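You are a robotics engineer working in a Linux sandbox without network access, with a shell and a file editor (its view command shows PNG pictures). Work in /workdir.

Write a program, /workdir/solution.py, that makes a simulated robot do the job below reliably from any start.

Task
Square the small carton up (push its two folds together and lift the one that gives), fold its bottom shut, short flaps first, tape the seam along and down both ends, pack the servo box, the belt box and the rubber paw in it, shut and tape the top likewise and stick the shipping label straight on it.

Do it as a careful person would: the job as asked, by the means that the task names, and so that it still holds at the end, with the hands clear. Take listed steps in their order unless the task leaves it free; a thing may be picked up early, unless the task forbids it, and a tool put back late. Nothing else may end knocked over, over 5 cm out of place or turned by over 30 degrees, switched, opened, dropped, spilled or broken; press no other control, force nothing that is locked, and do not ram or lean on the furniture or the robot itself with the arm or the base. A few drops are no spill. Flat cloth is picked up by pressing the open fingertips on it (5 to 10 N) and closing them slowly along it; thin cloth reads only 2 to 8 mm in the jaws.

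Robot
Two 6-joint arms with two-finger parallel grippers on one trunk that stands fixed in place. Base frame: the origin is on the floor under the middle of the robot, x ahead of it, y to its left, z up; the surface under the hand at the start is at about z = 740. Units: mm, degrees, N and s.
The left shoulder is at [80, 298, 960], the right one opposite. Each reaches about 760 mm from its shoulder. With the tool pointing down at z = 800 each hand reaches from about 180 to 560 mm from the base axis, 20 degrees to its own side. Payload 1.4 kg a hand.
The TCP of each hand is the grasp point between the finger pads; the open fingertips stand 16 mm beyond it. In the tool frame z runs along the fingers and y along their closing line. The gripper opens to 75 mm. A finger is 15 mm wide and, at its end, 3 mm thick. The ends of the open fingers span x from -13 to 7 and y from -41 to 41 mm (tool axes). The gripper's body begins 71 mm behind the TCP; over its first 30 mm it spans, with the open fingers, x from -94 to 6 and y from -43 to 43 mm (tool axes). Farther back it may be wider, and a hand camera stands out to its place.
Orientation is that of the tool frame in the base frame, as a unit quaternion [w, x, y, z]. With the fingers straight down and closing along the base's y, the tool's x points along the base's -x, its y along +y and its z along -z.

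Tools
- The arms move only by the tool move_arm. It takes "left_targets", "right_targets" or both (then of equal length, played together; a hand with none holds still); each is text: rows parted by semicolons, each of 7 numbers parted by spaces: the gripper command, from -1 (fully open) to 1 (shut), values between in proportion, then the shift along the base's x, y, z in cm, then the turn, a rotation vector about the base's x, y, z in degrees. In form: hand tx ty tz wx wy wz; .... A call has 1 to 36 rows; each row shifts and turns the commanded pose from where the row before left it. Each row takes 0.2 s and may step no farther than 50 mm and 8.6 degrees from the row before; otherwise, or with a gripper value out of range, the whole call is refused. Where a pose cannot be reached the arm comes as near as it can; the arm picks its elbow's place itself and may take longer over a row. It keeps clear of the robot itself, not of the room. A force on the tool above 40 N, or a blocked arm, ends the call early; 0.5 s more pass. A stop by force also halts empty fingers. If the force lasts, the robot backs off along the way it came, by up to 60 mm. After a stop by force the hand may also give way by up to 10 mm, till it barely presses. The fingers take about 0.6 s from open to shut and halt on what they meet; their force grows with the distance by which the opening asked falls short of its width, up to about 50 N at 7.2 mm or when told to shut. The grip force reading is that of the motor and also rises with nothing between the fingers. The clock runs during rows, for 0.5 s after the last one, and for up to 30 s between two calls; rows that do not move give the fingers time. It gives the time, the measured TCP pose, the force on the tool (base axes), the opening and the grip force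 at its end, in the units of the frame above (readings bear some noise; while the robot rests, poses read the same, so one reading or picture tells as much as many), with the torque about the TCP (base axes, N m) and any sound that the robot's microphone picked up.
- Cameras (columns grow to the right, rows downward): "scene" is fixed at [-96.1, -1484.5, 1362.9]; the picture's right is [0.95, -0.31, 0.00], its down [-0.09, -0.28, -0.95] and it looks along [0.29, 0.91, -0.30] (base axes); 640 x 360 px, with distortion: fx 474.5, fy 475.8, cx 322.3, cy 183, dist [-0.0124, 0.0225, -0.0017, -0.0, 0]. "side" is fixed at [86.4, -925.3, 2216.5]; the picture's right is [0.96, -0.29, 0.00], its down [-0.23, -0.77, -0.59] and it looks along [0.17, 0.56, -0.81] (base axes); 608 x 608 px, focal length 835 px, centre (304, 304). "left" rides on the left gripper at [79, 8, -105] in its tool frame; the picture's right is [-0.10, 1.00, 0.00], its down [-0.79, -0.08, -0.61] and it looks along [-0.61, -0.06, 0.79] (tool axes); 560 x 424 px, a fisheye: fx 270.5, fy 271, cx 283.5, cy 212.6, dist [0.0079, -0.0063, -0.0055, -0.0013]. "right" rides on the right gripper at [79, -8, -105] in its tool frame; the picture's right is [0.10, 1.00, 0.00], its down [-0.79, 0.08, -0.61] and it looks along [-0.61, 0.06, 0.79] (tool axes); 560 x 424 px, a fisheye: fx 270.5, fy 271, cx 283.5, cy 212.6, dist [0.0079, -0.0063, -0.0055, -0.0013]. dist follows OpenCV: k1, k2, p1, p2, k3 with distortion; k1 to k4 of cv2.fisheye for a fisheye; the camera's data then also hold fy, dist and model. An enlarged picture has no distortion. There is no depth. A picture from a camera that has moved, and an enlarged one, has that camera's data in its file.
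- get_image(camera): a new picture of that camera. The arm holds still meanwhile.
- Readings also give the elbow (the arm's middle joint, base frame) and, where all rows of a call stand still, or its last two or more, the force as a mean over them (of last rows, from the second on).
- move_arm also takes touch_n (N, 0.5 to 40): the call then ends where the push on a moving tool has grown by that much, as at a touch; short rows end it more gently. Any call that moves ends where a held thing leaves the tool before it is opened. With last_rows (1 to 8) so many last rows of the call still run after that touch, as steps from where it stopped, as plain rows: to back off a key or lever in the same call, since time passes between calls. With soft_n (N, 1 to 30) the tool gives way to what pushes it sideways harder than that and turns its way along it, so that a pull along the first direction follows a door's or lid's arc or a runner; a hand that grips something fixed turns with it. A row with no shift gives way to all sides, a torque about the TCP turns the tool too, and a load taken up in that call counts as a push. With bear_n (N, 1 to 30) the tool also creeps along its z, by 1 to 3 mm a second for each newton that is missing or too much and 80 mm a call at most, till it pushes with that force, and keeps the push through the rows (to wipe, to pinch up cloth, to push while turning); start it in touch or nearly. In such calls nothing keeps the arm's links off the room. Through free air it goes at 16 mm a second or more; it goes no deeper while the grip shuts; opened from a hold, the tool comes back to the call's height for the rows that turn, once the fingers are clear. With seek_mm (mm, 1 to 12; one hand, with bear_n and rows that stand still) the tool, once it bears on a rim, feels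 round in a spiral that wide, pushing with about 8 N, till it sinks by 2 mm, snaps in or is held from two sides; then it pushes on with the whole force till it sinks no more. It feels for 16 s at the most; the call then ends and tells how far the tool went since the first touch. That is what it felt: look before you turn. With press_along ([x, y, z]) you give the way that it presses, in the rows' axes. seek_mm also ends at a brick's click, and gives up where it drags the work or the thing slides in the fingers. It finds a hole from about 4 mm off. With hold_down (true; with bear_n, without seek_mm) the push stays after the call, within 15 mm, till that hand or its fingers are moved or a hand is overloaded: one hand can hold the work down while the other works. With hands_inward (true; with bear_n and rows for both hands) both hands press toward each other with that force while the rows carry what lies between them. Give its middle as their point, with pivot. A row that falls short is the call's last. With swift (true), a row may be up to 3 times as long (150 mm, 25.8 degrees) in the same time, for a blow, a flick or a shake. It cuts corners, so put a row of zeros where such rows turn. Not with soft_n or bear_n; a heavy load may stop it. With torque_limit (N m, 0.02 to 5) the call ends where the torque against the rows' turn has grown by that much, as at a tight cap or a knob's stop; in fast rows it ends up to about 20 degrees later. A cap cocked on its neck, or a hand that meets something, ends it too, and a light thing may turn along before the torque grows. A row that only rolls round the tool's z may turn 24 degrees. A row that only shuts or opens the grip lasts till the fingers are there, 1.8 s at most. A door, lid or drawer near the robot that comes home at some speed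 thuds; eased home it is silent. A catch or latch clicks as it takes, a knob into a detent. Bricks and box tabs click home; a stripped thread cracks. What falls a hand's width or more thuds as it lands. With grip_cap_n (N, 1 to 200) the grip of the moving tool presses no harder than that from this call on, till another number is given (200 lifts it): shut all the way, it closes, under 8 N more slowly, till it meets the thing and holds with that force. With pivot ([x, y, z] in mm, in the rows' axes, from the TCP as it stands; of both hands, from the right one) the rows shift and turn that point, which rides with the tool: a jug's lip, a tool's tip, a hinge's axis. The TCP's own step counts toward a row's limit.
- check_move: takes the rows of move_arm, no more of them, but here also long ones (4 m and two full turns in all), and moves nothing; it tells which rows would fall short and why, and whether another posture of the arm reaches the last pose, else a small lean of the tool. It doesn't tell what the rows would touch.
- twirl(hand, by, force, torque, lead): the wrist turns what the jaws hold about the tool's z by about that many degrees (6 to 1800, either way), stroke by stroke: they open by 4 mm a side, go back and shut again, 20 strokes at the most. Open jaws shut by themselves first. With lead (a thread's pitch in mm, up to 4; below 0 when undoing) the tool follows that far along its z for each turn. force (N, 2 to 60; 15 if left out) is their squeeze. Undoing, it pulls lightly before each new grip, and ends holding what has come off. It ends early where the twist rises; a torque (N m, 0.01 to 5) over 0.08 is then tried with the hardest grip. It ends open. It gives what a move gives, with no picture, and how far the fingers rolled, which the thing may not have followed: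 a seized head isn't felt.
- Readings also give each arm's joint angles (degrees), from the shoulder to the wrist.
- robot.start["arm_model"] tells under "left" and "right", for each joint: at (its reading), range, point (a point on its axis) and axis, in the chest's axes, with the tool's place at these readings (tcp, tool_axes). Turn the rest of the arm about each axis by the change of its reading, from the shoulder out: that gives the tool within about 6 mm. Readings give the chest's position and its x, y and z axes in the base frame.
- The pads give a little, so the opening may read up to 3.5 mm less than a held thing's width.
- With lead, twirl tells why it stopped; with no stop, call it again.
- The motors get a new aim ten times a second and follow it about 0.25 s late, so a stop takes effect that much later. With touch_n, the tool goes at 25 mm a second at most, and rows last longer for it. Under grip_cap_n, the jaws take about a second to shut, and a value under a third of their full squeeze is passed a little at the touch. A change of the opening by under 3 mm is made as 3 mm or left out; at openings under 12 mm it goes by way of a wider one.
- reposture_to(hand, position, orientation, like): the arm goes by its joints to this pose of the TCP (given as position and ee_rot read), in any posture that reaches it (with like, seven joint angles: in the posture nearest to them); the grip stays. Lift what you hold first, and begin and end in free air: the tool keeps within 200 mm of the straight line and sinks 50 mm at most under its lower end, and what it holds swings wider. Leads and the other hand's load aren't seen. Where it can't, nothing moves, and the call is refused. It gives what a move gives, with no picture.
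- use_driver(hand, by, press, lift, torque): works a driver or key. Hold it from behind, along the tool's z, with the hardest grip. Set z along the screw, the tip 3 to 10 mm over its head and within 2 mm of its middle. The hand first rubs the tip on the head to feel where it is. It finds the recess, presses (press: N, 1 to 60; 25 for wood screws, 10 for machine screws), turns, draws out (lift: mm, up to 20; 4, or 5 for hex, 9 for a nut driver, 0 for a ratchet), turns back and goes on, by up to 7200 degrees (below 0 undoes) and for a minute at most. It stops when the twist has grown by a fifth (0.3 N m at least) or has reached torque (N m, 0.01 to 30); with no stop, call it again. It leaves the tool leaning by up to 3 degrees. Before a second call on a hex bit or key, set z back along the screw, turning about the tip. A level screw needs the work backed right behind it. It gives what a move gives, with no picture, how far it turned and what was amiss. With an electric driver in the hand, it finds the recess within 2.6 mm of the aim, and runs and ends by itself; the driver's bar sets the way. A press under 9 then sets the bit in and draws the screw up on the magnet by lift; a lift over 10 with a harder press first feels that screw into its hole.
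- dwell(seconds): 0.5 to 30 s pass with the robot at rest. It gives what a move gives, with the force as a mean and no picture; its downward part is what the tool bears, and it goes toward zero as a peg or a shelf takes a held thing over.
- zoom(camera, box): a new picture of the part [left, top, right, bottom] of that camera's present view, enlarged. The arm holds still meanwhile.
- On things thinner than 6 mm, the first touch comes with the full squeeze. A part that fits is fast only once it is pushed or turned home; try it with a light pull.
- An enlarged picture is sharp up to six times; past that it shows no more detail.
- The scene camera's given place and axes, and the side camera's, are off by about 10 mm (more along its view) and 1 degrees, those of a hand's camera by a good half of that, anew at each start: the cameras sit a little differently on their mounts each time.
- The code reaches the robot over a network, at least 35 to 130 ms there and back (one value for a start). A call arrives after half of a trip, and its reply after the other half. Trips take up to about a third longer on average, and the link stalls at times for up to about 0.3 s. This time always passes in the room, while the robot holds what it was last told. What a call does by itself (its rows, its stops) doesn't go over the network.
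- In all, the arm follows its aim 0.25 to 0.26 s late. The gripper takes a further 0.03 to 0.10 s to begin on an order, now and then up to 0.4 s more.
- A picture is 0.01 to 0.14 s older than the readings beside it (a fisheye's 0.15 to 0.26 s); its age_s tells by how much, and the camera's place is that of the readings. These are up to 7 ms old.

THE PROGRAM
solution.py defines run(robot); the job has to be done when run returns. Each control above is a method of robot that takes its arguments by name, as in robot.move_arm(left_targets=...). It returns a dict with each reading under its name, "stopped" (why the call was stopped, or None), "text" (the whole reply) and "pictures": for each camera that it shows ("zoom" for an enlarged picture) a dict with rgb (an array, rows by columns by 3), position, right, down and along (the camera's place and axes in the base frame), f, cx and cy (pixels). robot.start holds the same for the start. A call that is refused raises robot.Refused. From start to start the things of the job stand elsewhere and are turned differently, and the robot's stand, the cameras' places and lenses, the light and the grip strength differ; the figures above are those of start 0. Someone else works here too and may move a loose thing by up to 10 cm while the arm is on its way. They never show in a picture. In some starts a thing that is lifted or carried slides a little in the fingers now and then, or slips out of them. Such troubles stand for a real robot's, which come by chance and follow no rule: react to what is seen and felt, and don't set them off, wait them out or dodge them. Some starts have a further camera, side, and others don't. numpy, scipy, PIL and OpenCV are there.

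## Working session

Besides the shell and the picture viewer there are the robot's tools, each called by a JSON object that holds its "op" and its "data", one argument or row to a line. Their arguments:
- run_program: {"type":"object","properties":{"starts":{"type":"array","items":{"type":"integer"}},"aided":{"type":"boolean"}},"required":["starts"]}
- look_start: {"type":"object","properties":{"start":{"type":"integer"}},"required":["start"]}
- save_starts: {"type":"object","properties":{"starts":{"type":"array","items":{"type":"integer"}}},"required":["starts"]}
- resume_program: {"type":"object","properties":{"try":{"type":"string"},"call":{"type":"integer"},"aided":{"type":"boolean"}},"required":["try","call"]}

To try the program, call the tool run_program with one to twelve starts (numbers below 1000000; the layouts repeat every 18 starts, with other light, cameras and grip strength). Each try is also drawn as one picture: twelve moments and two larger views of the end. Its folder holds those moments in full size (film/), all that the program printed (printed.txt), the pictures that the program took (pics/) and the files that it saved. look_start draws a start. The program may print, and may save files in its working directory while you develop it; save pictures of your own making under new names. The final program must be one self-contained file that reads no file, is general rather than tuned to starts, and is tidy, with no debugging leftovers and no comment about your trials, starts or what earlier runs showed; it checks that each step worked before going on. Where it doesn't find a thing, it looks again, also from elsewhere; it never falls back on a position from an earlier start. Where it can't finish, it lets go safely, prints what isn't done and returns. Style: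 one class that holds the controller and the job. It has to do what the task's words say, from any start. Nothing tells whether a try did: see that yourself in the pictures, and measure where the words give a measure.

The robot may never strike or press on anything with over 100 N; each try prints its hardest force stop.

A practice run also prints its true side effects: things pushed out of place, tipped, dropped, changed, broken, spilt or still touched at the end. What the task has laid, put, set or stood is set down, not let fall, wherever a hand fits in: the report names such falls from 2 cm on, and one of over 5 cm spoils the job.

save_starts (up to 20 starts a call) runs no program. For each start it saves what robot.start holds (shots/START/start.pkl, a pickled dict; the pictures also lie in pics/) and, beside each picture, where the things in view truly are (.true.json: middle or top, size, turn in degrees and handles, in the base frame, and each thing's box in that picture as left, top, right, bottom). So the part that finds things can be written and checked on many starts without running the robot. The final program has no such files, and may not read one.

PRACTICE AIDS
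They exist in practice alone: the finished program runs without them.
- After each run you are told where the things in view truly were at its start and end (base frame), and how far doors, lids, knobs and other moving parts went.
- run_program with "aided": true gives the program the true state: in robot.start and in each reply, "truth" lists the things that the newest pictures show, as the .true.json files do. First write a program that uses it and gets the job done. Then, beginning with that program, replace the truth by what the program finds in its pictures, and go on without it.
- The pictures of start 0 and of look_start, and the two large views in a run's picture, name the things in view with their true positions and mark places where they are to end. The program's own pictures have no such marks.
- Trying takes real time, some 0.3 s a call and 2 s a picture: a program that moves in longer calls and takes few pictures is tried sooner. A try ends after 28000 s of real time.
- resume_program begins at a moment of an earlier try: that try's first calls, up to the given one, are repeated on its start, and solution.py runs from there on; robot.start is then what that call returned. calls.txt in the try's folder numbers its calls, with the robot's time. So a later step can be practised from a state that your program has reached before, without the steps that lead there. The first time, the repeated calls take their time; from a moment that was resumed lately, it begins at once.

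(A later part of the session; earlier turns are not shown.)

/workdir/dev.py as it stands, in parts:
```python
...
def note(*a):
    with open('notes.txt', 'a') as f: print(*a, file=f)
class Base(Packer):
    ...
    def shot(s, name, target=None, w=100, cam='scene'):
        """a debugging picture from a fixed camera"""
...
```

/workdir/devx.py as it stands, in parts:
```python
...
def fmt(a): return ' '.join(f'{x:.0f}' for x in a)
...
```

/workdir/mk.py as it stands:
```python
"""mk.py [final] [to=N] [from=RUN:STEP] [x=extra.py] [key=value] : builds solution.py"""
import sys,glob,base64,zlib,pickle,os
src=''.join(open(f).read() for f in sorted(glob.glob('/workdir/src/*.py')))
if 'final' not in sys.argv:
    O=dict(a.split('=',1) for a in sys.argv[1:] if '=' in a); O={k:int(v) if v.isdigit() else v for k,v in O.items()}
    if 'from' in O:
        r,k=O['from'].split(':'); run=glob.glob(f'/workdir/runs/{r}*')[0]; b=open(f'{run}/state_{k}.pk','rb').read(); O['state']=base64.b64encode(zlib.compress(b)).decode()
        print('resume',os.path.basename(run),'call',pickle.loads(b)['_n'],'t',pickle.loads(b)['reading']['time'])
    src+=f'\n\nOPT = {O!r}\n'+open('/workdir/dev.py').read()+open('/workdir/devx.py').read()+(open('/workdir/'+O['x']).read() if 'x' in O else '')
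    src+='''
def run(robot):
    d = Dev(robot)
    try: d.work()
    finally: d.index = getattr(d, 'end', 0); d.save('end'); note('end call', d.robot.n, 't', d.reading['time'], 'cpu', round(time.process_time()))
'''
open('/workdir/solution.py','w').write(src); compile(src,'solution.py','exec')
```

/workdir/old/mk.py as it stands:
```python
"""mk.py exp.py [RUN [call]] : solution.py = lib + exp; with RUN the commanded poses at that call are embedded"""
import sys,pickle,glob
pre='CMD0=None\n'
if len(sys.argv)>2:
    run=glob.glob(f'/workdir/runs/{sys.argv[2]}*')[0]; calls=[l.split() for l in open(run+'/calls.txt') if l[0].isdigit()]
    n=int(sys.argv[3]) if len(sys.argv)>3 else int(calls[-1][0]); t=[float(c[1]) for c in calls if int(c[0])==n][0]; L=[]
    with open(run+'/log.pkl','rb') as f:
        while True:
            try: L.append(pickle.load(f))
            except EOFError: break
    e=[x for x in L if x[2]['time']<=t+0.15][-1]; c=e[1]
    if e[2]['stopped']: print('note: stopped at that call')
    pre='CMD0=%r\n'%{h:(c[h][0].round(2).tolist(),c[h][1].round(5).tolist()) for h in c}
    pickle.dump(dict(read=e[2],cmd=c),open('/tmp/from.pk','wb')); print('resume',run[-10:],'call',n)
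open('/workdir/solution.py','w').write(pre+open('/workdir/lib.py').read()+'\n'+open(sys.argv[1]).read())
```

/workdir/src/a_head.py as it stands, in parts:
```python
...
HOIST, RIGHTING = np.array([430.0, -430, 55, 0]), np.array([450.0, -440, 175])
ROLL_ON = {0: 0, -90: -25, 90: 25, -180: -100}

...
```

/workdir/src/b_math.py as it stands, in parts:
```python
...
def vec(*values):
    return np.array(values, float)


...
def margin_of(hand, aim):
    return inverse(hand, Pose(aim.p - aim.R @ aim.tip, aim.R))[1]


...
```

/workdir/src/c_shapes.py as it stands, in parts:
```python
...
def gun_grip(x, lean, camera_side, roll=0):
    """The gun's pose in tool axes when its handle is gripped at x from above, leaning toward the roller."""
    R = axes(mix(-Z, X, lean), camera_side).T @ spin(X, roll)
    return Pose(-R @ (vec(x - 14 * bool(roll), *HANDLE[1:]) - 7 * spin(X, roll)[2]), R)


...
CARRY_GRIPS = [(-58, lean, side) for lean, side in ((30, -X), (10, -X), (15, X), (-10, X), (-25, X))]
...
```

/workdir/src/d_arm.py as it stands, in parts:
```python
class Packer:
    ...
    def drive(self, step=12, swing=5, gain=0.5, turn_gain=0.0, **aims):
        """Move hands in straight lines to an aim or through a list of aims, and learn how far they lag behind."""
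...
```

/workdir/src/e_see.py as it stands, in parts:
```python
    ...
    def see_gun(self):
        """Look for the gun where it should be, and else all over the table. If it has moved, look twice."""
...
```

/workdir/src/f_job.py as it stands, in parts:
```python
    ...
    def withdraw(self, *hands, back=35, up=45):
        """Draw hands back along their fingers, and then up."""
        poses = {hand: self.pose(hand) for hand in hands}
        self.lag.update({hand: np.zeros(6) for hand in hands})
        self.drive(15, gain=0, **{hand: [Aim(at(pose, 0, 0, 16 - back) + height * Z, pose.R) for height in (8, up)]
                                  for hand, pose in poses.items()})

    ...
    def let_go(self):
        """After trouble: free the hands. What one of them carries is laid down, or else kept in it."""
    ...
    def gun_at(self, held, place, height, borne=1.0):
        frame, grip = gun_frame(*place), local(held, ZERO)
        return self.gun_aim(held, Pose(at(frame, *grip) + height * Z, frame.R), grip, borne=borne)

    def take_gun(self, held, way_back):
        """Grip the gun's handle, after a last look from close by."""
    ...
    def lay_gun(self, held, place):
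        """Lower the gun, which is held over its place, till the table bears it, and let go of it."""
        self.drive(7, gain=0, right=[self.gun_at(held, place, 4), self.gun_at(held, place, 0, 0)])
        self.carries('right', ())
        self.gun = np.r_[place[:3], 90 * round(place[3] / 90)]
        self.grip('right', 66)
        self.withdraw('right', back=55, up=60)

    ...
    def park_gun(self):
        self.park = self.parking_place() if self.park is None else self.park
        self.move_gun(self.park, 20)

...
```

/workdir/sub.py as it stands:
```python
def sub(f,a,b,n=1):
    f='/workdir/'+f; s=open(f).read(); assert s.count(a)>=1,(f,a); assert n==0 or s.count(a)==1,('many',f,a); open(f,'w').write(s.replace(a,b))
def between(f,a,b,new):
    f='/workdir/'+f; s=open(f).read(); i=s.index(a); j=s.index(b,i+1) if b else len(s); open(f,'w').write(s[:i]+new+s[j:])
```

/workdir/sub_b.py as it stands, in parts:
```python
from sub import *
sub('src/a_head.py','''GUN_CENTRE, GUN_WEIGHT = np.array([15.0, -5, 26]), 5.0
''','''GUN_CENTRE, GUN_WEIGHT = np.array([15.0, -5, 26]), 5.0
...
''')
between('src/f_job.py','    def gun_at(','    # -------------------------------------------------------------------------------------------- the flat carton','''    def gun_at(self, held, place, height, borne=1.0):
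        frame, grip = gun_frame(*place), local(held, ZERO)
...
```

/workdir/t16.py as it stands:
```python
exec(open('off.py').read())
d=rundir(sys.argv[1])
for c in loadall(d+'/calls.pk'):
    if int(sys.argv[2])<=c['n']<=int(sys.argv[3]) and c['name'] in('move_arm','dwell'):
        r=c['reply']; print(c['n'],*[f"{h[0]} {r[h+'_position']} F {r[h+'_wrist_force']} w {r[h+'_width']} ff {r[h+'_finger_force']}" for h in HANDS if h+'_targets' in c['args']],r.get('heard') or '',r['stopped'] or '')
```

{"op": "run_program", "data": {
  "starts": [25,32,33,23],
  "aided": true
}}

```text
start 25: the program ran to its end; ended at 368 s after 133 calls; force stops 0; side effects: parcel gun on the floor; picture: runs/074_start25/film.png
truly, at the start (base frame, mm): small carton middle [489.0, -31.0, 742.0], turned -83.0 degrees; servo box middle [396.0, 315.0, 764.0], turned -91.0 degrees; small carton inside top [447.0, -37.0, 818.0], turned -83.0 degrees; belt box middle [475.0, 258.0, 761.0], turned -96.0 degrees; rubber paw middle [391.0, 211.0, 764.0], turned 86.0 degrees; shipping label middle [657.0, 262.0, 815.0], turned -120.0 degrees; small carton left bottom flap middle [403.0, -7.0, 748.0], turned to 0.0 degrees (shut 90.0, open 0.0); small carton front bottom flap middle [404.0, -42.0, 742.0], turned to 0.0 degrees (shut 90.0, open 0.0); small carton back bottom flap middle [423.0, -191.0, 751.0], turned to 0.0 degrees (shut 90.0, open 0.0); small carton left wall middle [485.0, 4.0, 748.0], turned to 2.0 degrees (shut 90.0, open 0.0); small carton right bottom flap middle [431.0, -225.0, 744.0], turned to -0.0 degrees (shut 90.0, open 0.0); shop rag middle [133.0, 822.0, 961.0], its own corners [[244.0, 708.0, 961.0], [249.0, 926.0, 961.0], [29.0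, 932.0, 961.0], [24.0, 714.0, 961.0]], 100% lying open; top tool chest drawer middle [-50.0, 667.0, 872.0], slid to 0.0 (shut 0.0, open 375.0); small carton back wall middle [508.0, -180.0, 751.0], turned to 178.0 degrees (shut 90.0, open 0.0); small carton right wall middle [513.0, -215.0, 744.0], turned to 2.0 degrees (shut 90.0, open 0.0); small carton left top flap middle [566.0, 14.0, 748.0], turned to 0.0 degrees (shut 90.0, open 0.0)
truly, at the end (base frame, mm): small carton middle [489.0, -31.0, 742.0], turned -83.0 degrees; servo box middle [396.0, 315.0, 764.0], turned -91.0 degrees; small carton inside top [447.0, -37.0, 818.0], turned -83.0 degrees; belt box middle [475.0, 258.0, 761.0], turned -96.0 degrees; rubber paw middle [391.0, 211.0, 764.0], turned 86.0 degrees; shipping label middle [657.0, 262.0, 815.0], turned -120.0 degrees; order board middle [431.0, 261.0, 744.0], turned -94.0 degrees; small carton left bottom flap middle [403.0, -7.0, 748.0], turned to 0.0 degrees (shut 90.0, open 0.0); small carton front bottom flap middle [404.0, -42.0, 742.0], turned to 0.0 degrees (shut 90.0, open 0.0); small carton left wall middle [485.0, 4.0, 748.0], turned to 2.0 degrees (shut 90.0, open 0.0); small carton back bottom flap middle [423.0, -191.0, 751.0], turned to 0.0 degrees (shut 90.0, open 0.0); small carton left top flap middle [566.0, 14.0, 748.0], turned to 0.0 degrees (shut 90.0, open 0.0); small carton front top flap middle [575.0, -20.0, 742.0], turned to 0.0 degrees (shut 90.0, open 0.0); small carton back wall middle [508.0, -180.0, 751.0], turned to 178.0 degrees (shut 90.0, open 0.0); small carton right bottom flap middle [431.0, -225.0, 744.0], turned to -0.0 degrees (shut 90.0, open 0.0); label feeder middle [679.0, 249.0, 777.0],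 turned -120.0 degrees
truly, parts that move: small carton left bottom flap turns from 90 (shut) to 0 (open) degrees: 0 at the start, 0 to 0 on the way, 0 at the end; small carton front bottom flap turns from 90 (shut) to 0 (open) degrees: 0 at the start, 0 to 0 on the way, 0 at the end; small carton back bottom flap turns from 90 (shut) to 0 (open) degrees: 0 at the start, 0 to 0 on the way, 0 at the end; small carton left wall turns from 90 (shut) to 0 (open) degrees: 2 at the start, 2 to 2 on the way, 2 at the end; small carton right bottom flap turns from 90 (shut) to 0 (open) degrees: -0 at the start, -0 to -0 on the way, -0 at the end; top tool chest drawer slides from 0 (shut) to 375 (open) mm: 0 at the start, 0 to 0 on the way, 0 at the end; small carton back wall turns from 90 (shut) to 0 (open) degrees: 178 at the start, 178 to 178 on the way, 178 at the end; small carton right wall turns from 90 (shut) to 0 (open) degrees: 2 at the start, 2 to 2 on the way, 2 at the end
the tape gun is no longer where it was; looking again
Could not drops: the tape gun is not to be seen. Not done: drops.

start 32: the program ran to its end; ended at 337 s after 119 calls; force stops 0; side effects: parcel gun on the floor; picture: runs/074_start32/film.png
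truly, at the start (base frame, mm): small carton middle [509.0, -70.0, 742.0], turned -68.0 degrees; servo box middle [378.0, 270.0, 764.0], turned -83.0 degrees; small carton inside top [470.0, -86.0, 818.0], turned -68.0 degrees; belt box middle [464.0, 225.0, 761.0], turned -88.0 degrees; rubber paw middle [388.0, 167.0, 764.0], turned 94.0 degrees; shipping label middle [567.0, 206.0, 815.0], turned -92.0 degrees; order board middle [420.0, 221.0, 744.0], turned -86.0 degrees; small carton left bottom flap middle [419.0, -69.0, 748.0], turned to 0.0 degrees (shut 90.0, open 0.0); small carton front bottom flap middle [429.0, -102.0, 742.0], turned to 0.0 degrees (shut 90.0, open 0.0); label feeder middle [593.0, 205.0, 777.0], turned -92.0 degrees; small carton left wall middle [495.0, -37.0, 748.0], turned to 2.0 degrees (shut 90.0, open 0.0); small carton back bottom flap middle [485.0, -241.0, 751.0], turned to 0.0 degrees (shut 90.0, open 0.0); small carton left top flap middle [571.0, -6.0, 748.0], turned to 0.0 degrees (shut 90.0, open 0.0); small carton right bottom flap middle [502.0, -272.0, 744.0], turned to -0.0 degrees (shut 90.0, open 0.0); small carton front top flap middle [588.0, -37.0, 742.0], turned to 0.0 degrees (shut 90.0, open 0.0); small carton back wall middle [565.0, -208.0, 751.0], turned to 178.0 degrees (shut 90.0, open 0.0)
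truly, at the end (base frame, mm): small carton middle [509.0, -70.0, 742.0], turned -68.0 degrees; servo box middle [378.0, 270.0, 764.0], turned -83.0 degrees; small carton inside top [470.0, -85.0, 819.0], turned -68.0 degrees; belt box middle [464.0, 225.0, 761.0], turned -88.0 degrees; rubber paw middle [388.0, 167.0, 764.0], turned 94.0 degrees; shipping label middle [567.0, 206.0, 815.0], turned -92.0 degrees; order board middle [420.0, 221.0, 744.0], turned -86.0 degrees; small carton left bottom flap middle [419.0, -68.0, 748.0], turned to 0.0 degrees (shut 90.0, open 0.0); small carton front bottom flap middle [429.0, -102.0, 742.0], turned to 0.1 degrees (shut 90.0, open 0.0); small carton left wall middle [495.0, -37.0, 748.0], turned to 2.0 degrees (shut 90.0, open 0.0); label feeder middle [593.0, 205.0, 777.0], turned -92.0 degrees; small carton left top flap middle [572.0, -6.0, 748.0], turned to 0.0 degrees (shut 90.0, open 0.0); small carton back bottom flap middle [485.0, -241.0, 751.0], turned to 0.6 degrees (shut 90.0, open 0.0); small carton front top flap middle [588.0, -37.0, 742.0], turned to 0.0 degrees (shut 90.0, open 0.0); small carton back wall middle [565.0, -208.0, 751.0], turned to 178.0 degrees (shut 90.0, open 0.0); teal t-shirt middle [689.0, 429.0, 772.0], its own corners (two of the hem, then the upper outer ends) [[604.0, 415.0, 742.0], [681.0, 433.0, 741.0], [737.0, 331.0, 741.0], [632.0, 503.0, 741.0]], the middle of its top edge [779.0, 402.0, 742.0], 20% lying open
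truly, parts that move: small carton left bottom flap turns from 90 (shut) to 0 (open) degrees: 0 at the start, 0 to 0 on the way, 0 at the end; small carton front bottom flap turns from 90 (shut) to 0 (open) degrees: 0 at the start, 0 to 0.1 on the way, 0.1 at the end; small carton left wall turns from 90 (shut) to 0 (open) degrees: 2 at the start, 2 to 2 on the way, 2 at the end; small carton back bottom flap turns from 90 (shut) to 0 (open) degrees: 0 at the start, 0 to 0.6 on the way, 0.6 at the end; small carton left top flap turns from 90 (shut) to 0 (open) degrees: 0 at the start, 0 to 0 on the way, 0 at the end; small carton right bottom flap turns from 90 (shut) to 0 (open) degrees: -0 at the start, -0.2 to -0 on the way, -0.2 at the end; small carton front top flap turns from 90 (shut) to 0 (open) degrees: 0 at the start, 0 to 0 on the way, 0 at the end; small carton back wall turns from 90 (shut) to 0 (open) degrees: 178 at the start, 178 to 178 on the way, 178 at the end
the tape gun is no longer where it was; looking again
Could not drops: the tape gun is not to be seen. Not done: drops.

start 33: the program ran to its end; ended at 326 s after 114 calls; force stops 0; side effects: parcel gun on the floor; picture: runs/074_start33/film.png
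truly, at the start (base frame, mm): small carton middle [447.0, -85.0, 742.0], turned -97.0 degrees; servo box middle [377.0, 294.0, 764.0], turned -86.0 degrees; small carton inside top [406.0, -80.0, 818.0], turned -97.0 degrees; belt box middle [460.0, 244.0, 761.0], turned -91.0 degrees; rubber paw middle [381.0, 190.0, 764.0], turned 91.0 degrees; shipping label middle [586.0, 211.0, 815.0], turned -72.0 degrees; small carton left bottom flap middle [370.0, -40.0, 748.0], turned to 0.0 degrees (shut 90.0, open 0.0); small carton front bottom flap middle [362.0, -75.0, 742.0], turned to 0.0 degrees (shut 90.0, open 0.0); order board middle [416.0, 243.0, 744.0], turned -89.0 degrees; small carton left wall middle [452.0, -51.0, 748.0], turned to 2.0 degrees (shut 90.0, open 0.0); small carton back bottom flap middle [343.0, -223.0, 751.0], turned to 0.0 degrees (shut 90.0, open 0.0); small carton right bottom flap middle [342.0, -259.0, 744.0], turned to -0.0 degrees (shut 90.0, open 0.0); small carton back wall middle [429.0, -234.0, 751.0], turned to 178.0 degrees (shut 90.0, open 0.0); small carton left top flap middle [534.0, -61.0, 748.0], turned to 0.0 degrees (shut 90.0, open 0.0); small carton front top flap middle [533.0, -96.0, 742.0], turned to 0.0 degrees (shut 90.0, open 0.0); small carton right wall middle [424.0, -269.0, 744.0], turned to 2.0 degrees (shut 90.0, open 0.0)
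truly, at the end (base frame, mm): servo box middle [377.0, 294.0, 764.0], turned -86.0 degrees; small carton inside top [400.0, -75.0, 818.0], turned -95.0 degrees; belt box middle [460.0, 244.0, 761.0], turned -91.0 degrees; rubber paw middle [381.0, 190.0, 764.0], turned 91.0 degrees; shipping label middle [586.0, 211.0, 815.0], turned -72.0 degrees; order board middle [416.0, 243.0, 744.0], turned -89.0 degrees; small carton left bottom flap middle [363.0, -37.0, 748.0], turned to 0.0 degrees (shut 90.0, open 0.0); small carton front bottom flap middle [356.0, -71.0, 742.0], turned to 0.1 degrees (shut 90.0, open 0.0); small carton left wall middle [445.0, -44.0, 748.0], turned to 2.0 degrees (shut 90.0, open 0.0); small carton left top flap middle [527.0, -52.0, 748.0], turned to 0.1 degrees (shut 90.0, open 0.0); small carton front top flap middle [528.0, -87.0, 742.0], turned to 0.0 degrees (shut 90.0, open 0.0); small carton back bottom flap middle [342.0, -221.0, 751.0], turned to 0.0 degrees (shut 90.0, open 0.0); label feeder middle [610.0, 219.0, 777.0], turned -72.0 degrees; teal t-shirt middle [639.0, 429.0, 772.0], its own corners (two of the hem, then the upper outer ends) [[554.0, 415.0, 742.0], [631.0, 433.0, 741.0], [687.0, 331.0, 741.0], [582.0, 503.0, 741.0]], the middle of its top edge [729.0, 402.0, 742.0], 20% lying open; small carton back wall middle [428.0, -229.0, 751.0], turned to 178.0 degrees (shut 90.0, open 0.0); small carton right bottom flap middle [342.0, -256.0, 744.0], turned to 0.1 degrees (shut 90.0, open 0.0)
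truly, parts that move: small carton left bottom flap turns from 90 (shut) to 0 (open) degrees: 0 at the start, 0 to 0 on the way, 0 at the end; small carton front bottom flap turns from 90 (shut) to 0 (open) degrees: 0 at the start, 0 to 0.1 on the way, 0.1 at the end; small carton left wall turns from 90 (shut) to 0 (open) degrees: 2 at the start, 2 to 2 on the way, 2 at the end; small carton back bottom flap turns from 90 (shut) to 0 (open) degrees: 0 at the start, 0 to 0 on the way, 0 at the end; small carton right bottom flap turns from 90 (shut) to 0 (open) degrees: -0 at the start, -0 to 0.1 on the way, 0.1 at the end; small carton back wall turns from 90 (shut) to 0 (open) degrees: 178 at the start, 178 to 178 on the way, 178 at the end; small carton left top flap turns from 90 (shut) to 0 (open) degrees: 0 at the start, 0 to 0.1 on the way, 0.1 at the end; small carton front top flap turns from 90 (shut) to 0 (open) degrees: 0 at the start, -0.1 to 0 on the way, 0 at the end
the tape gun is no longer where it was; looking again
Could not drops: the tape gun is not to be seen. Not done: drops.

start 23: the program ran to its end; ended at 344 s after 125 calls; force stops 0; side effects: parcel gun on the floor; picture: runs/074_start23/film.png
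truly, at the start (base frame, mm): small carton middle [440.0, -31.0, 742.0], turned -99.0 degrees; servo box middle [340.0, 317.0, 764.0], turned -87.0 degrees; small carton inside top [399.0, -24.0, 818.0], turned -99.0 degrees; belt box middle [422.0, 265.0, 761.0], turned -92.0 degrees; rubber paw middle [342.0, 213.0, 764.0], turned 90.0 degrees; shipping label middle [536.0, 204.0, 815.0], turned -105.0 degrees; small carton front bottom flap middle [355.0, -17.0, 742.0], turned to 0.0 degrees (shut 90.0, open 0.0); small carton left bottom flap middle [365.0, 17.0, 748.0], turned to 0.0 degrees (shut 90.0, open 0.0); small carton back bottom flap middle [330.0, -165.0, 751.0], turned to 0.0 degrees (shut 90.0, open 0.0); small carton right bottom flap middle [328.0, -200.0, 744.0], turned to -0.0 degrees (shut 90.0, open 0.0); small carton left wall middle [446.0, 4.0, 748.0], turned to 2.0 degrees (shut 90.0, open 0.0); small carton back wall middle [415.0, -179.0, 751.0], turned to 178.0 degrees (shut 90.0, open 0.0); small carton right wall middle [410.0, -214.0, 744.0], turned to 2.0 degrees (shut 90.0, open 0.0); order board middle [378.0, 265.0, 744.0], turned -90.0 degrees; small carton left top flap middle [527.0, -10.0, 748.0], turned to 0.0 degrees (shut 90.0, open 0.0); small carton front top flap middle [525.0, -45.0, 742.0], turned to 0.0 degrees (shut 90.0, open 0.0)
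truly, at the end (base frame, mm): small carton middle [450.0, -28.0, 742.0], turned -98.0 degrees; servo box middle [340.0, 317.0, 764.0], turned -87.0 degrees; small carton inside top [408.0, -23.0, 819.0], turned -98.0 degrees; belt box middle [422.0, 265.0, 761.0], turned -92.0 degrees; rubber paw middle [342.0, 213.0, 764.0], turned 90.0 degrees; shipping label middle [536.0, 204.0, 815.0], turned -105.0 degrees; order board middle [378.0, 265.0, 744.0], turned -90.0 degrees; small carton right bottom flap middle [342.0, -200.0, 744.0], turned to -0.3 degrees (shut 90.0, open 0.0); label feeder middle [561.0, 197.0, 777.0], turned -105.0 degrees; small carton back bottom flap middle [343.0, -165.0, 751.0], turned to 0.8 degrees (shut 90.0, open 0.0); small carton right wall middle [424.0, -212.0, 744.0], turned to 2.0 degrees (shut 90.0, open 0.0); small carton back wall middle [429.0, -177.0, 751.0], turned to 178.0 degrees (shut 90.0, open 0.0); teal t-shirt middle [639.0, 479.0, 772.0], its own corners (two of the hem, then the upper outer ends) [[554.0, 465.0, 742.0], [631.0, 483.0, 741.0], [687.0, 381.0, 741.0], [582.0, 553.0, 741.0]], the middle of its top edge [729.0, 452.0, 742.0], 20% lying open; small carton right top flap middle [506.0, -223.0, 744.0], turned to 0.3 degrees (shut 90.0, open 0.0); small carton back top flap middle [514.0, -189.0, 751.0], turned to 0.1 degrees (shut 90.0, open 0.0); small carton left bottom flap middle [373.0, 18.0, 748.0], turned to 0.1 degrees (shut 90.0, open 0.0)
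truly, parts that move: small carton front bottom flap turns from 90 (shut) to 0 (open) degrees: 0 at the start, 0 to 0 on the way, 0 at the end; small carton left bottom flap turns from 90 (shut) to 0 (open) degrees: 0 at the start, 0 to 0.1 on the way, 0.1 at the end; small carton back bottom flap turns from 90 (shut) to 0 (open) degrees: 0 at the start, 0 to 0.8 on the way, 0.8 at the end; small carton right bottom flap turns from 90 (shut) to 0 (open) degrees: -0 at the start, -0.3 to -0 on the way, -0.3 at the end; small carton left wall turns from 90 (shut) to 0 (open) degrees: 2 at the start, 2 to 2 on the way, 2 at the end; small carton back wall turns from 90 (shut) to 0 (open) degrees: 178 at the start, 178 to 178 on the way, 178 at the end; small carton right wall turns from 90 (shut) to 0 (open) degrees: 2 at the start, 2 to 2 on the way, 2 at the end; small carton left top flap turns from 90 (shut) to 0 (open) degrees: 0 at the start, 0 to 0 on the way, 0 at the end
Could not drops: the tape gun is not to be seen. Not done: drops.
```

```bash
cd /workdir && for s in 25 32 33 23; do echo == $s; grep -v "^ *File\|^    \|Traceback\|^$" runs/074_start$s/notes.txt | tail -n +9 | cut -c1-130 | head -24; done
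```

```text
== 25
63   gun True 424 -562 34 0 ([414.0, -569.0, 769.0], 33.0, 0)
== drop 458 -484 -100 66 71
73   TROUBLE None []
78   gun False 424 -562 34 0 ([502.0, -492.0, 769.0], -98.0, 0)
80   gun True 502 -477 -95 0 ([502.0, -492.0, 769.0], -98.0, 0)
82   gun True 504 -478 -96 0 ([502.0, -492.0, 769.0], -98.0, 0)
85   gun True 507 -478 -96 0 ([502.0, -492.0, 769.0], -98.0, 0)
91 lay 420 -560 35 0
96   gun True 416 -562 34 0 ([409.0, -572.0, 769.0], 33.0, 0)
100   gun True 420 -564 34 0 ([409.0, -572.0, 769.0], 33.0, 0)
== drop 505 -481 87 -76 107
109   TROUBLE None []
114   gun True 412 -551 15 -90 ([361.0, -535.0, 938.0], 12.0, 18)
116   gun True 266 -594 -163 -90 ([385.0, -464.0, 962.0], 22.0, 41)
118   gun True 259 -596 -163 -90 ([267.0, -601.0, 931.0], 0.0, 33)
121   gun False 259 -596 -163 -90 ([267.0, -601.0, 931.0], 0.0, 33)
121   TROUBLE the tape gun is no longer where it was ['shift_gun', 'take_gun']
125   gun False 259 -596 -163 -90 ([267.0, -601.0, 931.0], 0.0, 33)
127   gun False 259 -596 -163 -90 ([267.0, -601.0, 931.0], 0.0, 33)
129   gun False 259 -596 -163 -90 ([267.0, -601.0, 931.0], 0.0, 33)
131   gun False 259 -596 -163 -90 ([267.0, -601.0, 931.0], 0.0, 33)
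131   TROUBLE the tape gun is not to be seen ['park_gun', 'move_gun', 'see_gun']
end call 133 t 368.2 cpu 62
== 32
63   gun True 352 -564 24 0 ([368.0, -565.0, 769.0], 24.0, 0)
71   TROUBLE the right hand cannot reach [ 474. -356.  813.] ['drops', 'drop', 'command']
77 lay 352 -564 24 0
82   gun True 349 -563 23 0 ([366.0, -567.0, 769.0], 23.0, 0)
85   gun True 352 -564 24 0 ([366.0, -567.0, 769.0], 23.0, 0)
== drop 519 -390 97 -73 93
95   TROUBLE None []
100   gun True 394 -550 3 -90 ([319.0, -542.0, 928.0], -1.0, 24)
102   gun True 197 -552 -179 90 ([371.0, -460.0, 946.0], 23.0, 44)
104   gun True 183 -535 172 90 ([219.0, -550.0, 934.0], -10.0, 42)
107   gun False 183 -535 172 90 ([219.0, -550.0, 934.0], -10.0, 42)
107   TROUBLE the tape gun is no longer where it was ['shift_gun', 'take_gun']
111   gun False 183 -535 172 90 ([219.0, -550.0, 934.0], -10.0, 42)
113   gun False 183 -535 172 90 ([219.0, -550.0, 934.0], -10.0, 42)
115   gun False 183 -535 172 90 ([219.0, -550.0, 934.0], -10.0, 42)
117   gun False 183 -535 172 90 ([219.0, -550.0, 934.0], -10.0, 42)
117   TROUBLE the tape gun is not to be seen ['park_gun', 'move_gun', 'see_gun']
end call 119 t 337.1 cpu 63
== 33
63   gun True 342 -601 25 0 ([342.0, -599.0, 769.0], 24.0, 0)
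70   TROUBLE the right hand cannot reach [ 452. -350.  814.] ['drops', 'drop', 'command']
76 lay 342 -601 25 0
81   gun True 334 -599 25 0 ([334.0, -601.0, 769.0], 25.0, 0)
84   gun True 335 -601 25 0 ([334.0, -601.0, 769.0], 25.0, 0)
== drop 500 -422 32 -66 91
93   TROUBLE None []
98   gun True 371 -604 -5 90 ([320.0, -580.0, 867.0], -3.0, 38)
100   gun True 349 -598 2 90 ([368.0, -530.0, 877.0], 6.0, 59)
102   gun False 349 -598 2 90 ([368.0, -530.0, 877.0], 6.0, 59)
102   TROUBLE the tape gun is no longer where it was ['shift_gun', 'take_gun']
106   gun False 349 -598 2 90 ([368.0, -530.0, 877.0], 6.0, 59)
108   gun False 349 -598 2 90 ([368.0, -530.0, 877.0], 6.0, 59)
110   gun False 349 -598 2 90 ([368.0, -530.0, 877.0], 6.0, 59)
112   gun False 349 -598 2 90 ([368.0, -530.0, 877.0], 6.0, 59)
112   TROUBLE the tape gun is not to be seen ['park_gun', 'move_gun', 'see_gun']
end call 114 t 326.0 cpu 56
== 23
66   gun True 371 -572 30 0 ([398.0, -570.0, 769.0], 32.0, 0)
74   TROUBLE a move ended early: the right hand has lost what it held ['drops', 'drop', 'run_rows']
78   gun True 420 -442 53 0 ([446.0, -437.0, 769.0], 56.0, 0)
80   gun True 422 -439 53 0 ([446.0, -437.0, 769.0], 56.0, 0)
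83   gun True 421 -445 54 0 ([446.0, -437.0, 769.0], 56.0, 0)
88 lay 370 -570 30 0
93   gun True 371 -567 30 0 ([399.0, -566.0, 769.0], 31.0, 0)
97   gun True 373 -568 29 0 ([399.0, -566.0, 769.0], 31.0, 0)
== drop 466 -402 93 -79 104
106   TROUBLE None []
111   gun True 466 -509 6 -90 ([291.0, -531.0, 963.0], -4.0, 4)
113   gun False 466 -509 6 -90 ([405.0, -424.0, 1000.0], 29.0, 24)
115   gun False 466 -509 6 -90 ([353.0, -459.0, 985.0], 20.0, 5)
117   gun False 466 -509 6 -90 ([338.0, -265.0, 981.0], 56.0, 15)
119   gun True 400 -217 102 0 ([339.0, -68.0, 973.0], 95.0, 26)
121   gun True 309 -379 87 0 ([308.0, -238.0, 975.0], 80.0, 20)
123   gun False 309 -379 87 0 ([255.0, -311.0, 990.0], 64.0, 29)
123   TROUBLE the tape gun is not to be seen ['work', 'drops', 'see_gun']
end call 125 t 343.8 cpu 68
```

```bash
cd /workdir && cat > x5.py <<'E'
class Dev(Dev):
    def drag_gun(s): note(s.robot.n, 'drag'); super().drag_gun()
    def lay_gun(s, held, place): note(s.robot.n, 'lay', fmt(place)); super().lay_gun(held, place)
    def tumble(s, rng, to):
        roll = s.gun[3]; best = None
        for _ in range(1500):
            held = gun_grip(*CARRY_GRIPS[rng.integers(5)], roll)
            place = vec(rng.uniform(400, 500), rng.uniform(-480, -400), s.gun[2] + rng.uniform(-150, 150), to)
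            rows = np.vstack([np.linspace(s.gun, np.r_[place[:3], roll], 7), np.linspace(np.r_[place[:3], roll], place, 5)[1:]])
            if min(margin_of('right', s.gun_at(held, r, h)) for r in rows for h in (0, 70)) > 8: break
        else: return note('no way to tumble')
        s.take_gun(held, s.gun)
        s.drive(8, gain=0, right=[s.gun_at(held, s.gun, 4), *[s.gun_at(held, r, 25) for r in rows]])
        note('== tumble', fmt(place), s.robot.n)
        s.lay_gun(held, place)
    def steps(s):
        L = super().steps()
        def drops():
            rng = np.random.default_rng(int(abs(s.robot.start['right_position'][1] * 100)))
            for rolls in ((75,), (-75,), (-75, -160)):
                for roll in rolls:
                    try: s.tumble(rng, roll)
                    except RuntimeError: s.let_go()
                    s.see_gun(); s.shot('tumbled', target=vec(*s.gun[:2], 780), w=60)
                s.park_gun()
        return L[:2] + [('drops', drops)]
E
python3 mk.py x=x5.py shots=0
```

```text
(no output)
```

{"op": "run_program", "data": {
  "starts": [25,32,33],
  "aided": true
}}

```text
start 25: the program ran to its end; ended at 363 s after 132 calls; force stops 0; side effects: parcel gun on the floor; picture: runs/075_start25/film.png
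truly, at the start (base frame, mm): small carton middle [489.0, -31.0, 742.0], turned -83.0 degrees; servo box middle [396.0, 315.0, 764.0], turned -91.0 degrees; small carton inside top [447.0, -37.0, 818.0], turned -83.0 degrees; belt box middle [475.0, 258.0, 761.0], turned -96.0 degrees; rubber paw middle [391.0, 211.0, 764.0], turned 86.0 degrees; shipping label middle [657.0, 262.0, 815.0], turned -120.0 degrees; small carton left bottom flap middle [403.0, -7.0, 748.0], turned to 0.0 degrees (shut 90.0, open 0.0); small carton front bottom flap middle [404.0, -42.0, 742.0], turned to 0.0 degrees (shut 90.0, open 0.0); small carton back bottom flap middle [423.0, -191.0, 751.0], turned to 0.0 degrees (shut 90.0, open 0.0); small carton left wall middle [485.0, 4.0, 748.0], turned to 2.0 degrees (shut 90.0, open 0.0); small carton right bottom flap middle [431.0, -225.0, 744.0], turned to -0.0 degrees (shut 90.0, open 0.0); shop rag middle [133.0, 822.0, 961.0], its own corners [[244.0, 708.0, 961.0], [249.0, 926.0, 961.0], [29.0, 932.0, 961.0], [24.0, 714.0, 961.0]], 100% lying open; top tool chest drawer middle [-50.0, 667.0, 872.0], slid to 0.0 (shut 0.0, open 375.0); small carton back wall middle [508.0, -180.0, 751.0], turned to 178.0 degrees (shut 90.0, open 0.0); small carton right wall middle [513.0, -215.0, 744.0], turned to 2.0 degrees (shut 90.0, open 0.0); small carton left top flap middle [566.0, 14.0, 748.0], turned to 0.0 degrees (shut 90.0, open 0.0)
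truly, at the end (base frame, mm): small carton middle [490.0, -32.0, 742.0], turned -83.0 degrees; servo box middle [396.0, 315.0, 764.0], turned -91.0 degrees; small carton inside top [449.0, -37.0, 819.0], turned -83.0 degrees; belt box middle [475.0, 258.0, 761.0], turned -96.0 degrees; rubber paw middle [391.0, 211.0, 764.0], turned 86.0 degrees; shipping label middle [657.0, 262.0, 815.0], turned -120.0 degrees; small carton left bottom flap middle [404.0, -7.0, 748.0], turned to 0.4 degrees (shut 90.0, open 0.0); small carton left wall middle [486.0, 3.0, 748.0], turned to 2.0 degrees (shut 90.0, open 0.0); small carton front bottom flap middle [405.0, -42.0, 742.0], turned to -0.0 degrees (shut 90.0, open 0.0); small carton left top flap middle [568.0, 13.0, 748.0], turned to 0.0 degrees (shut 90.0, open 0.0); small carton front top flap middle [576.0, -21.0, 742.0], turned to 0.0 degrees (shut 90.0, open 0.0); small carton back bottom flap middle [423.0, -191.0, 751.0], turned to 0.0 degrees (shut 90.0, open 0.0); small carton back wall middle [509.0, -180.0, 751.0], turned to 178.0 degrees (shut 90.0, open 0.0); order board middle [431.0, 261.0, 744.0], turned -94.0 degrees; small carton back top flap middle [594.0, -170.0, 751.0], turned to 0.0 degrees (shut 90.0, open 0.0); small carton right bottom flap middle [431.0, -225.0, 744.0], turned to 0.0 degrees (shut 90.0, open 0.0)
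truly, parts that move: small carton left bottom flap turns from 90 (shut) to 0 (open) degrees: 0 at the start, 0 to 0.4 on the way, 0.4 at the end; small carton front bottom flap turns from 90 (shut) to 0 (open) degrees: 0 at the start, 0 to 0.1 on the way, -0 at the end; small carton back bottom flap turns from 90 (shut) to 0 (open) degrees: 0 at the start, 0 to 0 on the way, 0 at the end; small carton left wall turns from 90 (shut) to 0 (open) degrees: 2 at the start, 2 to 2 on the way, 2 at the end; small carton right bottom flap turns from 90 (shut) to 0 (open) degrees: -0 at the start, -0 to -0 on the way, 0 at the end; top tool chest drawer slides from 0 (shut) to 375 (open) mm: 0 at the start, 0 to 0 on the way, 0 at the end; small carton back wall turns from 90 (shut) to 0 (open) degrees: 178 at the start, 178 to 178 on the way, 178 at the end; small carton right wall turns from 90 (shut) to 0 (open) degrees: 2 at the start, 2 to 2 on the way, 2 at the end
Could not drops: the tape gun is not to be seen. Not done: drops.

start 32: the program ran to its end; ended at 354 s after 128 calls; force stops 0; side effects: parcel gun on the floor; picture: runs/075_start32/film.png
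truly, at the start (base frame, mm): small carton middle [509.0, -70.0, 742.0], turned -68.0 degrees; servo box middle [378.0, 270.0, 764.0], turned -83.0 degrees; small carton inside top [470.0, -86.0, 818.0], turned -68.0 degrees; belt box middle [464.0, 225.0, 761.0], turned -88.0 degrees; rubber paw middle [388.0, 167.0, 764.0], turned 94.0 degrees; shipping label middle [567.0, 206.0, 815.0], turned -92.0 degrees; order board middle [420.0, 221.0, 744.0], turned -86.0 degrees; small carton left bottom flap middle [419.0, -69.0, 748.0], turned to 0.0 degrees (shut 90.0, open 0.0); small carton front bottom flap middle [429.0, -102.0, 742.0], turned to 0.0 degrees (shut 90.0, open 0.0); label feeder middle [593.0, 205.0, 777.0], turned -92.0 degrees; small carton left wall middle [495.0, -37.0, 748.0], turned to 2.0 degrees (shut 90.0, open 0.0); small carton back bottom flap middle [485.0, -241.0, 751.0], turned to 0.0 degrees (shut 90.0, open 0.0); small carton left top flap middle [571.0, -6.0, 748.0], turned to 0.0 degrees (shut 90.0, open 0.0); small carton right bottom flap middle [502.0, -272.0, 744.0], turned to -0.0 degrees (shut 90.0, open 0.0); small carton front top flap middle [588.0, -37.0, 742.0], turned to 0.0 degrees (shut 90.0, open 0.0); small carton back wall middle [565.0, -208.0, 751.0], turned to 178.0 degrees (shut 90.0, open 0.0)
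truly, at the end (base frame, mm): small carton middle [509.0, -70.0, 742.0], turned -68.0 degrees; servo box middle [378.0, 270.0, 764.0], turned -83.0 degrees; small carton inside top [470.0, -86.0, 818.0], turned -68.0 degrees; belt box middle [464.0, 225.0, 761.0], turned -88.0 degrees; rubber paw middle [388.0, 167.0, 764.0], turned 94.0 degrees; shipping label middle [567.0, 206.0, 815.0], turned -92.0 degrees; small carton left bottom flap middle [419.0, -69.0, 748.0], turned to 0.0 degrees (shut 90.0, open 0.0); small carton front bottom flap middle [429.0, -102.0, 742.0], turned to 0.0 degrees (shut 90.0, open 0.0); small carton left wall middle [495.0, -37.0, 748.0], turned to 2.0 degrees (shut 90.0, open 0.0); small carton left top flap middle [571.0, -6.0, 748.0], turned to 0.0 degrees (shut 90.0, open 0.0); small carton front top flap middle [588.0, -37.0, 742.0], turned to 0.0 degrees (shut 90.0, open 0.0); small carton back bottom flap middle [485.0, -241.0, 751.0], turned to 0.0 degrees (shut 90.0, open 0.0); small carton back wall middle [565.0, -208.0, 751.0], turned to 178.0 degrees (shut 90.0, open 0.0); small carton right bottom flap middle [502.0, -272.0, 744.0], turned to -0.0 degrees (shut 90.0, open 0.0); small carton right wall middle [579.0, -241.0, 744.0], turned to 2.0 degrees (shut 90.0, open 0.0); small carton back top flap middle [645.0, -176.0, 751.0], turned to 0.0 degrees (shut 90.0, open 0.0)
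truly, parts that move: small carton left bottom flap turns from 90 (shut) to 0 (open) degrees: 0 at the start, 0 to 0 on the way, 0 at the end; small carton front bottom flap turns from 90 (shut) to 0 (open) degrees: 0 at the start, 0 to 0 on the way, 0 at the end; small carton left wall turns from 90 (shut) to 0 (open) degrees: 2 at the start, 2 to 2 on the way, 2 at the end; small carton back bottom flap turns from 90 (shut) to 0 (open) degrees: 0 at the start, 0 to 0 on the way, 0 at the end; small carton left top flap turns from 90 (shut) to 0 (open) degrees: 0 at the start, 0 to 0 on the way, 0 at the end; small carton right bottom flap turns from 90 (shut) to 0 (open) degrees: -0 at the start, -0 to -0 on the way, -0 at the end; small carton front top flap turns from 90 (shut) to 0 (open) degrees: 0 at the start, 0 to 0 on the way, 0 at the end; small carton back wall turns from 90 (shut) to 0 (open) degrees: 178 at the start, 178 to 178 on the way, 178 at the end
the tape gun is no longer where it was; looking again
Could not drops: a move ended early: right hand out of reach, approached as far as the arm can: row 21 (row 21: the arm would meet the robot's body; short by 10.0 mm and 2.0. Not done: drops.

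start 33: the program ran to its end; ended at 300 s after 100 calls; force stops 0; side effects: parcel gun is still touched; picture: runs/075_start33/film.png
truly, at the start (base frame, mm): small carton middle [447.0, -85.0, 742.0], turned -97.0 degrees; servo box middle [377.0, 294.0, 764.0], turned -86.0 degrees; small carton inside top [406.0, -80.0, 818.0], turned -97.0 degrees; belt box middle [460.0, 244.0, 761.0], turned -91.0 degrees; rubber paw middle [381.0, 190.0, 764.0], turned 91.0 degrees; shipping label middle [586.0, 211.0, 815.0], turned -72.0 degrees; small carton left bottom flap middle [370.0, -40.0, 748.0], turned to 0.0 degrees (shut 90.0, open 0.0); small carton front bottom flap middle [362.0, -75.0, 742.0], turned to 0.0 degrees (shut 90.0, open 0.0); order board middle [416.0, 243.0, 744.0], turned -89.0 degrees; small carton left wall middle [452.0, -51.0, 748.0], turned to 2.0 degrees (shut 90.0, open 0.0); small carton back bottom flap middle [343.0, -223.0, 751.0], turned to 0.0 degrees (shut 90.0, open 0.0); small carton right bottom flap middle [342.0, -259.0, 744.0], turned to -0.0 degrees (shut 90.0, open 0.0); small carton back wall middle [429.0, -234.0, 751.0], turned to 178.0 degrees (shut 90.0, open 0.0); small carton left top flap middle [534.0, -61.0, 748.0], turned to 0.0 degrees (shut 90.0, open 0.0); small carton front top flap middle [533.0, -96.0, 742.0], turned to 0.0 degrees (shut 90.0, open 0.0); small carton right wall middle [424.0, -269.0, 744.0], turned to 2.0 degrees (shut 90.0, open 0.0)
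truly, at the end (base frame, mm): servo box middle [377.0, 294.0, 764.0], turned -86.0 degrees; small carton inside top [427.0, -54.0, 818.0], turned -104.0 degrees; belt box middle [460.0, 244.0, 761.0], turned -91.0 degrees; rubber paw middle [381.0, 190.0, 764.0], turned 91.0 degrees; shipping label middle [586.0, 211.0, 815.0], turned -72.0 degrees; red tape gun middle [236.0, -87.0, 821.0], turned -32.0 degrees; small carton left bottom flap middle [397.0, -10.0, 748.0], turned to -0.0 degrees (shut 90.0, open 0.0); small carton front bottom flap middle [384.0, -43.0, 742.0], turned to 0.3 degrees (shut 90.0, open 0.0); small carton left wall middle [476.0, -30.0, 748.0], turned to 2.0 degrees (shut 90.0, open 0.0); small carton back bottom flap middle [347.0, -188.0, 751.0], turned to 0.2 degrees (shut 90.0, open 0.0); small carton left top flap middle [556.0, -50.0, 748.0], turned to -0.1 degrees (shut 90.0, open 0.0); small carton back wall middle [431.0, -209.0, 751.0], turned to 178.0 degrees (shut 90.0, open 0.0); small carton front top flap middle [552.0, -85.0, 742.0], turned to 0.5 degrees (shut 90.0, open 0.0); small carton right bottom flap middle [343.0, -223.0, 744.0], turned to 0.2 degrees (shut 90.0, open 0.0); small carton right wall middle [422.0, -244.0, 744.0], turned to 2.0 degrees (shut 90.0, open 0.0); small carton back top flap middle [515.0, -230.0, 751.0], turned to 0.2 degrees (shut 90.0, open 0.0)
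truly, parts that move: small carton left bottom flap turns from 90 (shut) to 0 (open) degrees: 0 at the start, 0 to 0 on the way, -0 at the end; small carton front bottom flap turns from 90 (shut) to 0 (open) degrees: 0 at the start, 0 to 0.3 on the way, 0.3 at the end; small carton left wall turns from 90 (shut) to 0 (open) degrees: 2 at the start, 2 to 2 on the way, 2 at the end; small carton back bottom flap turns from 90 (shut) to 0 (open) degrees: 0 at the start, 0 to 0.2 on the way, 0.2 at the end; small carton right bottom flap turns from 90 (shut) to 0 (open) degrees: -0 at the start, -0 to 0.2 on the way, 0.2 at the end; small carton back wall turns from 90 (shut) to 0 (open) degrees: 178 at the start, 178 to 178 on the way, 178 at the end; small carton left top flap turns from 90 (shut) to 0 (open) degrees: 0 at the start, -0.1 to 0 on the way, -0.1 at the end; small carton front top flap turns from 90 (shut) to 0 (open) degrees: 0 at the start, 0 to 0.5 on the way, 0.5 at the end
Could not drops: the tape gun is not to be seen. Not done: drops.
```

```bash
cd /workdir && for s in 25 32 33; do echo == $s; grep -v "^ *File\|^    \|Traceback\|^$" runs/075_start$s/notes.txt | tail -n +9 | cut -c1-130 | head -50; done
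```

```text
== 25
61   gun True 423 -559 34 0 ([415.0, -566.0, 769.0], 33.0, 0)
== tumble 430 -450 -32 75 67
67 lay 430 -450 -32 75
72   gun True 392 -405 -9 0 ([387.0, -414.0, 769.0], -10.0, 0)
74   gun True 392 -404 -8 0 ([387.0, -414.0, 769.0], -10.0, 0)
76 tumbled wall 2 b 0 0 0 0 t 0 0 0 0 [489.0, -31.0, 742.0] -83.0 0
78   gun True 387 -405 -9 0 ([387.0, -414.0, 769.0], -10.0, 0)
84 lay 420 -560 35 0
89   gun True 422 -554 34 0 ([414.0, -564.0, 769.0], 33.0, 0)
91   gun True 423 -557 34 0 ([414.0, -564.0, 769.0], 33.0, 0)
== tumble 483 -452 -0 -75 97
97 lay 483 -452 -0 -75
102   gun True 475 -282 78 0 ([446.0, -357.0, 927.0], 48.0, 55)
104   gun True 480 -351 -98 -90 ([417.0, -177.0, 901.0], 97.0, 79)
106   gun False 480 -351 -98 -90 ([429.0, -306.0, 927.0], 90.0, 47)
108   gun True 448 -307 72 0 ([415.0, -389.0, 927.0], 44.0, 52)
110   gun True 446 -138 81 -180 ([398.0, -211.0, 907.0], 54.0, 56)
112   gun True 290 -52 159 -90 ([325.0, -83.0, 896.0], 177.0, 77)
114   gun False 290 -52 159 -90 ([201.0, -57.0, 937.0], 117.0, 63)
116   gun True 354 -146 104 0 ([347.0, -172.0, 898.0], 76.0, 68)
118   gun True 314 -179 -87 90 ([227.0, -94.0, 873.0], 107.0, 73)
120   gun True 171 -105 162 90 ([216.0, -126.0, 884.0], -174.0, 75)
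122   gun True 153 -25 127 90 ([200.0, -163.0, 919.0], 5.0, 102)
124   gun True 403 -12 -21 -90 ([358.0, -26.0, 889.0], -12.0, 125)
126   gun True 370 -9 -16 -90 ([333.0, -21.0, 910.0], -10.0, 124)
128   gun True 334 26 17 -90 ([283.0, 13.0, 891.0], -8.0, 128)
130   gun True 356 7 -7 -90 ([293.0, -26.0, 913.0], 18.0, 108)
130   TROUBLE the tape gun is not to be seen ['work', 'drops', 'see_gun']
end call 132 t 362.6 cpu 87
== 32
62   gun True 362 -562 24 0 ([378.0, -563.0, 769.0], 24.0, 0)
== tumble 474 -425 -49 75 68
68 lay 474 -425 -49 75
73   gun True 470 -402 -36 0 ([488.0, -405.0, 769.0], -35.0, 0)
75   gun True 470 -400 -36 0 ([488.0, -405.0, 769.0], -35.0, 0)
77 tumbled wall 2 b 0 0 0 0 t 0 0 0 0 [509.0, -70.0, 742.0] -68.0 0
79   gun True 467 -398 -35 0 ([488.0, -405.0, 769.0], -35.0, 0)
85 lay 360 -560 25 0
90   gun True 360 -557 25 0 ([376.0, -560.0, 769.0], 25.0, 0)
92   gun True 360 -559 25 0 ([376.0, -560.0, 769.0], 25.0, 0)
== tumble 428 -458 -16 -75 98
98 lay 428 -458 -16 -75
103   gun True 412 -448 57 -90 ([352.0, -546.0, 918.0], -105.0, 60)
105   gun True 404 -476 50 0 ([350.0, -488.0, 957.0], -115.0, 43)
107   gun False 404 -476 50 0 ([298.0, -543.0, 890.0], 171.0, 59)
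109   gun True 331 -531 -148 0 ([326.0, -543.0, 894.0], -137.0, 65)
111   gun True 207 -571 -157 0 ([209.0, -581.0, 878.0], -152.0, 67)
113   gun True 219 -563 -160 0 ([130.0, -578.0, 914.0], -135.0, 51)
114 tumbled wall 2 b 0 0 0 0 t 0 0 0 0 [509.0, -70.0, 742.0] -68.0 0
117   gun False 219 -563 -160 0 ([130.0, -578.0, 914.0], -135.0, 51)
117   TROUBLE the tape gun is no longer where it was ['shift_gun', 'take_gun']
121   gun False 219 -563 -160 0 ([130.0, -578.0, 914.0], -135.0, 51)
123   gun False 219 -563 -160 0 ([130.0, -578.0, 914.0], -135.0, 51)
125   gun False 219 -563 -160 0 ([130.0, -578.0, 914.0], -135.0, 51)
126   TROUBLE a move ended early: right hand out of reach, approached as far as the arm can: row 21 (row 21: the arm would meet th
end call 128 t 354.1 cpu 72
== 33
61   gun True 424 -599 29 0 ([427.0, -598.0, 769.0], 29.0, 0)
== tumble 410 -416 171 75 69
69 lay 410 -416 171 75
74   gun True 366 -405 -114 -90 ([330.0, -440.0, 1040.0], -128.0, 17)
76   gun False 366 -405 -114 -90 ([358.0, -347.0, 1040.0], -83.0, 37)
78   gun True 534 -627 139 -90 ([368.0, -497.0, 1024.0], -118.0, 21)
80   gun True 606 -717 162 -90 ([454.0, -644.0, 1035.0], -104.0, 22)
82   gun True 504 -425 75 90 ([545.0, -640.0, 1028.0], -104.0, 40)
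84   gun False 504 -425 75 90 ([471.0, -493.0, 1029.0], -84.0, 13)
86   gun True 572 -326 -162 0 ([383.0, -265.0, 1036.0], -79.0, 27)
88   gun True 510 -345 -78 90 ([495.0, -342.0, 1012.0], -82.0, 27)
90   gun False 510 -345 -78 90 ([507.0, -284.0, 1038.0], -45.0, 31)
92   gun True 398 -62 -12 90 ([314.0, -40.0, 1030.0], -17.0, 54)
94   gun True 368 -86 -14 -90 ([324.0, -45.0, 1046.0], -8.0, 39)
96   gun True 220 -57 167 -90 ([322.0, -38.0, 1040.0], -7.0, 45)
98   gun True 209 -63 166 0 ([219.0, -112.0, 1057.0], -24.0, 24)
98   TROUBLE the tape gun is not to be seen ['work', 'drops', 'see_gun']
end call 100 t 299.9 cpu 79
```

```bash
cd /workdir && cat > e.py <<'E'
from sub import *
sub('src/f_job.py',"self.withdraw('right', back=55, up=60)","self.withdraw('right', back=105, up=30)")
sub('src/a_head.py',"ROLL_ON = {0: 0, -90: -25, 90: 25, -180: -100}","ROLL_ON = {0: 0, -90: -35, 90: 35, -180: -100}")
sub('x5.py',"((75,), (-75,), (-75, -160))","((-86,), (-86, -145), (88,))")
E
python3 e.py; python3 mk.py x=x5.py shots=0; python3 t16.py 075_start25 96 101 | cut -c1-200;  python3 t16.py 075_start32 97 102 | cut -c1-200
```

```text
96 r [419.8, -478.3, 833.9] F [0.3, -0.1, -3.3] w 21.8 ff 51.9  
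97 r [422.0, -473.2, 843.6] F [0.6, -1.0, -4.0] w 21.8 ff 52.5  
98 r [418.3, -473.0, 815.4] F [-2.3, -1.6, 0.7] w 21.8 ff 52.6  
99 r [418.1, -472.9, 815.3] F [-1.4, -0.2, 0.5] w 66.0 ff 0.0  
100 r [407.1, -421.8, 885.0] F [-0.4, -0.1, -2.2] w 66.0 ff 0.0  
101 r [419.0, -407.2, 1022.6] F [-0.3, 0.2, -4.4] w 21.8 ff 52.2  
97 r [376.6, -464.0, 825.9] F [-2.5, -0.8, -4.5] w 21.8 ff 55.3  
98 r [373.2, -453.4, 845.9] F [-2.0, -2.2, -3.9] w 21.8 ff 54.7  
99 r [373.6, -453.6, 820.8] F [0.0, 1.5, 1.2] w 21.8 ff 55.0  
100 r [372.5, -453.8, 821.4] F [-1.5, 0.0, -0.6] w 66.3 ff 0.0  
101 r [377.5, -403.5, 887.0] F [1.1, 0.4, -3.1] w 66.4 ff 0.5  
102 r [337.7, -500.7, 1011.8] F [1.0, -1.7, -3.6] w 21.8 ff 54.9  
```

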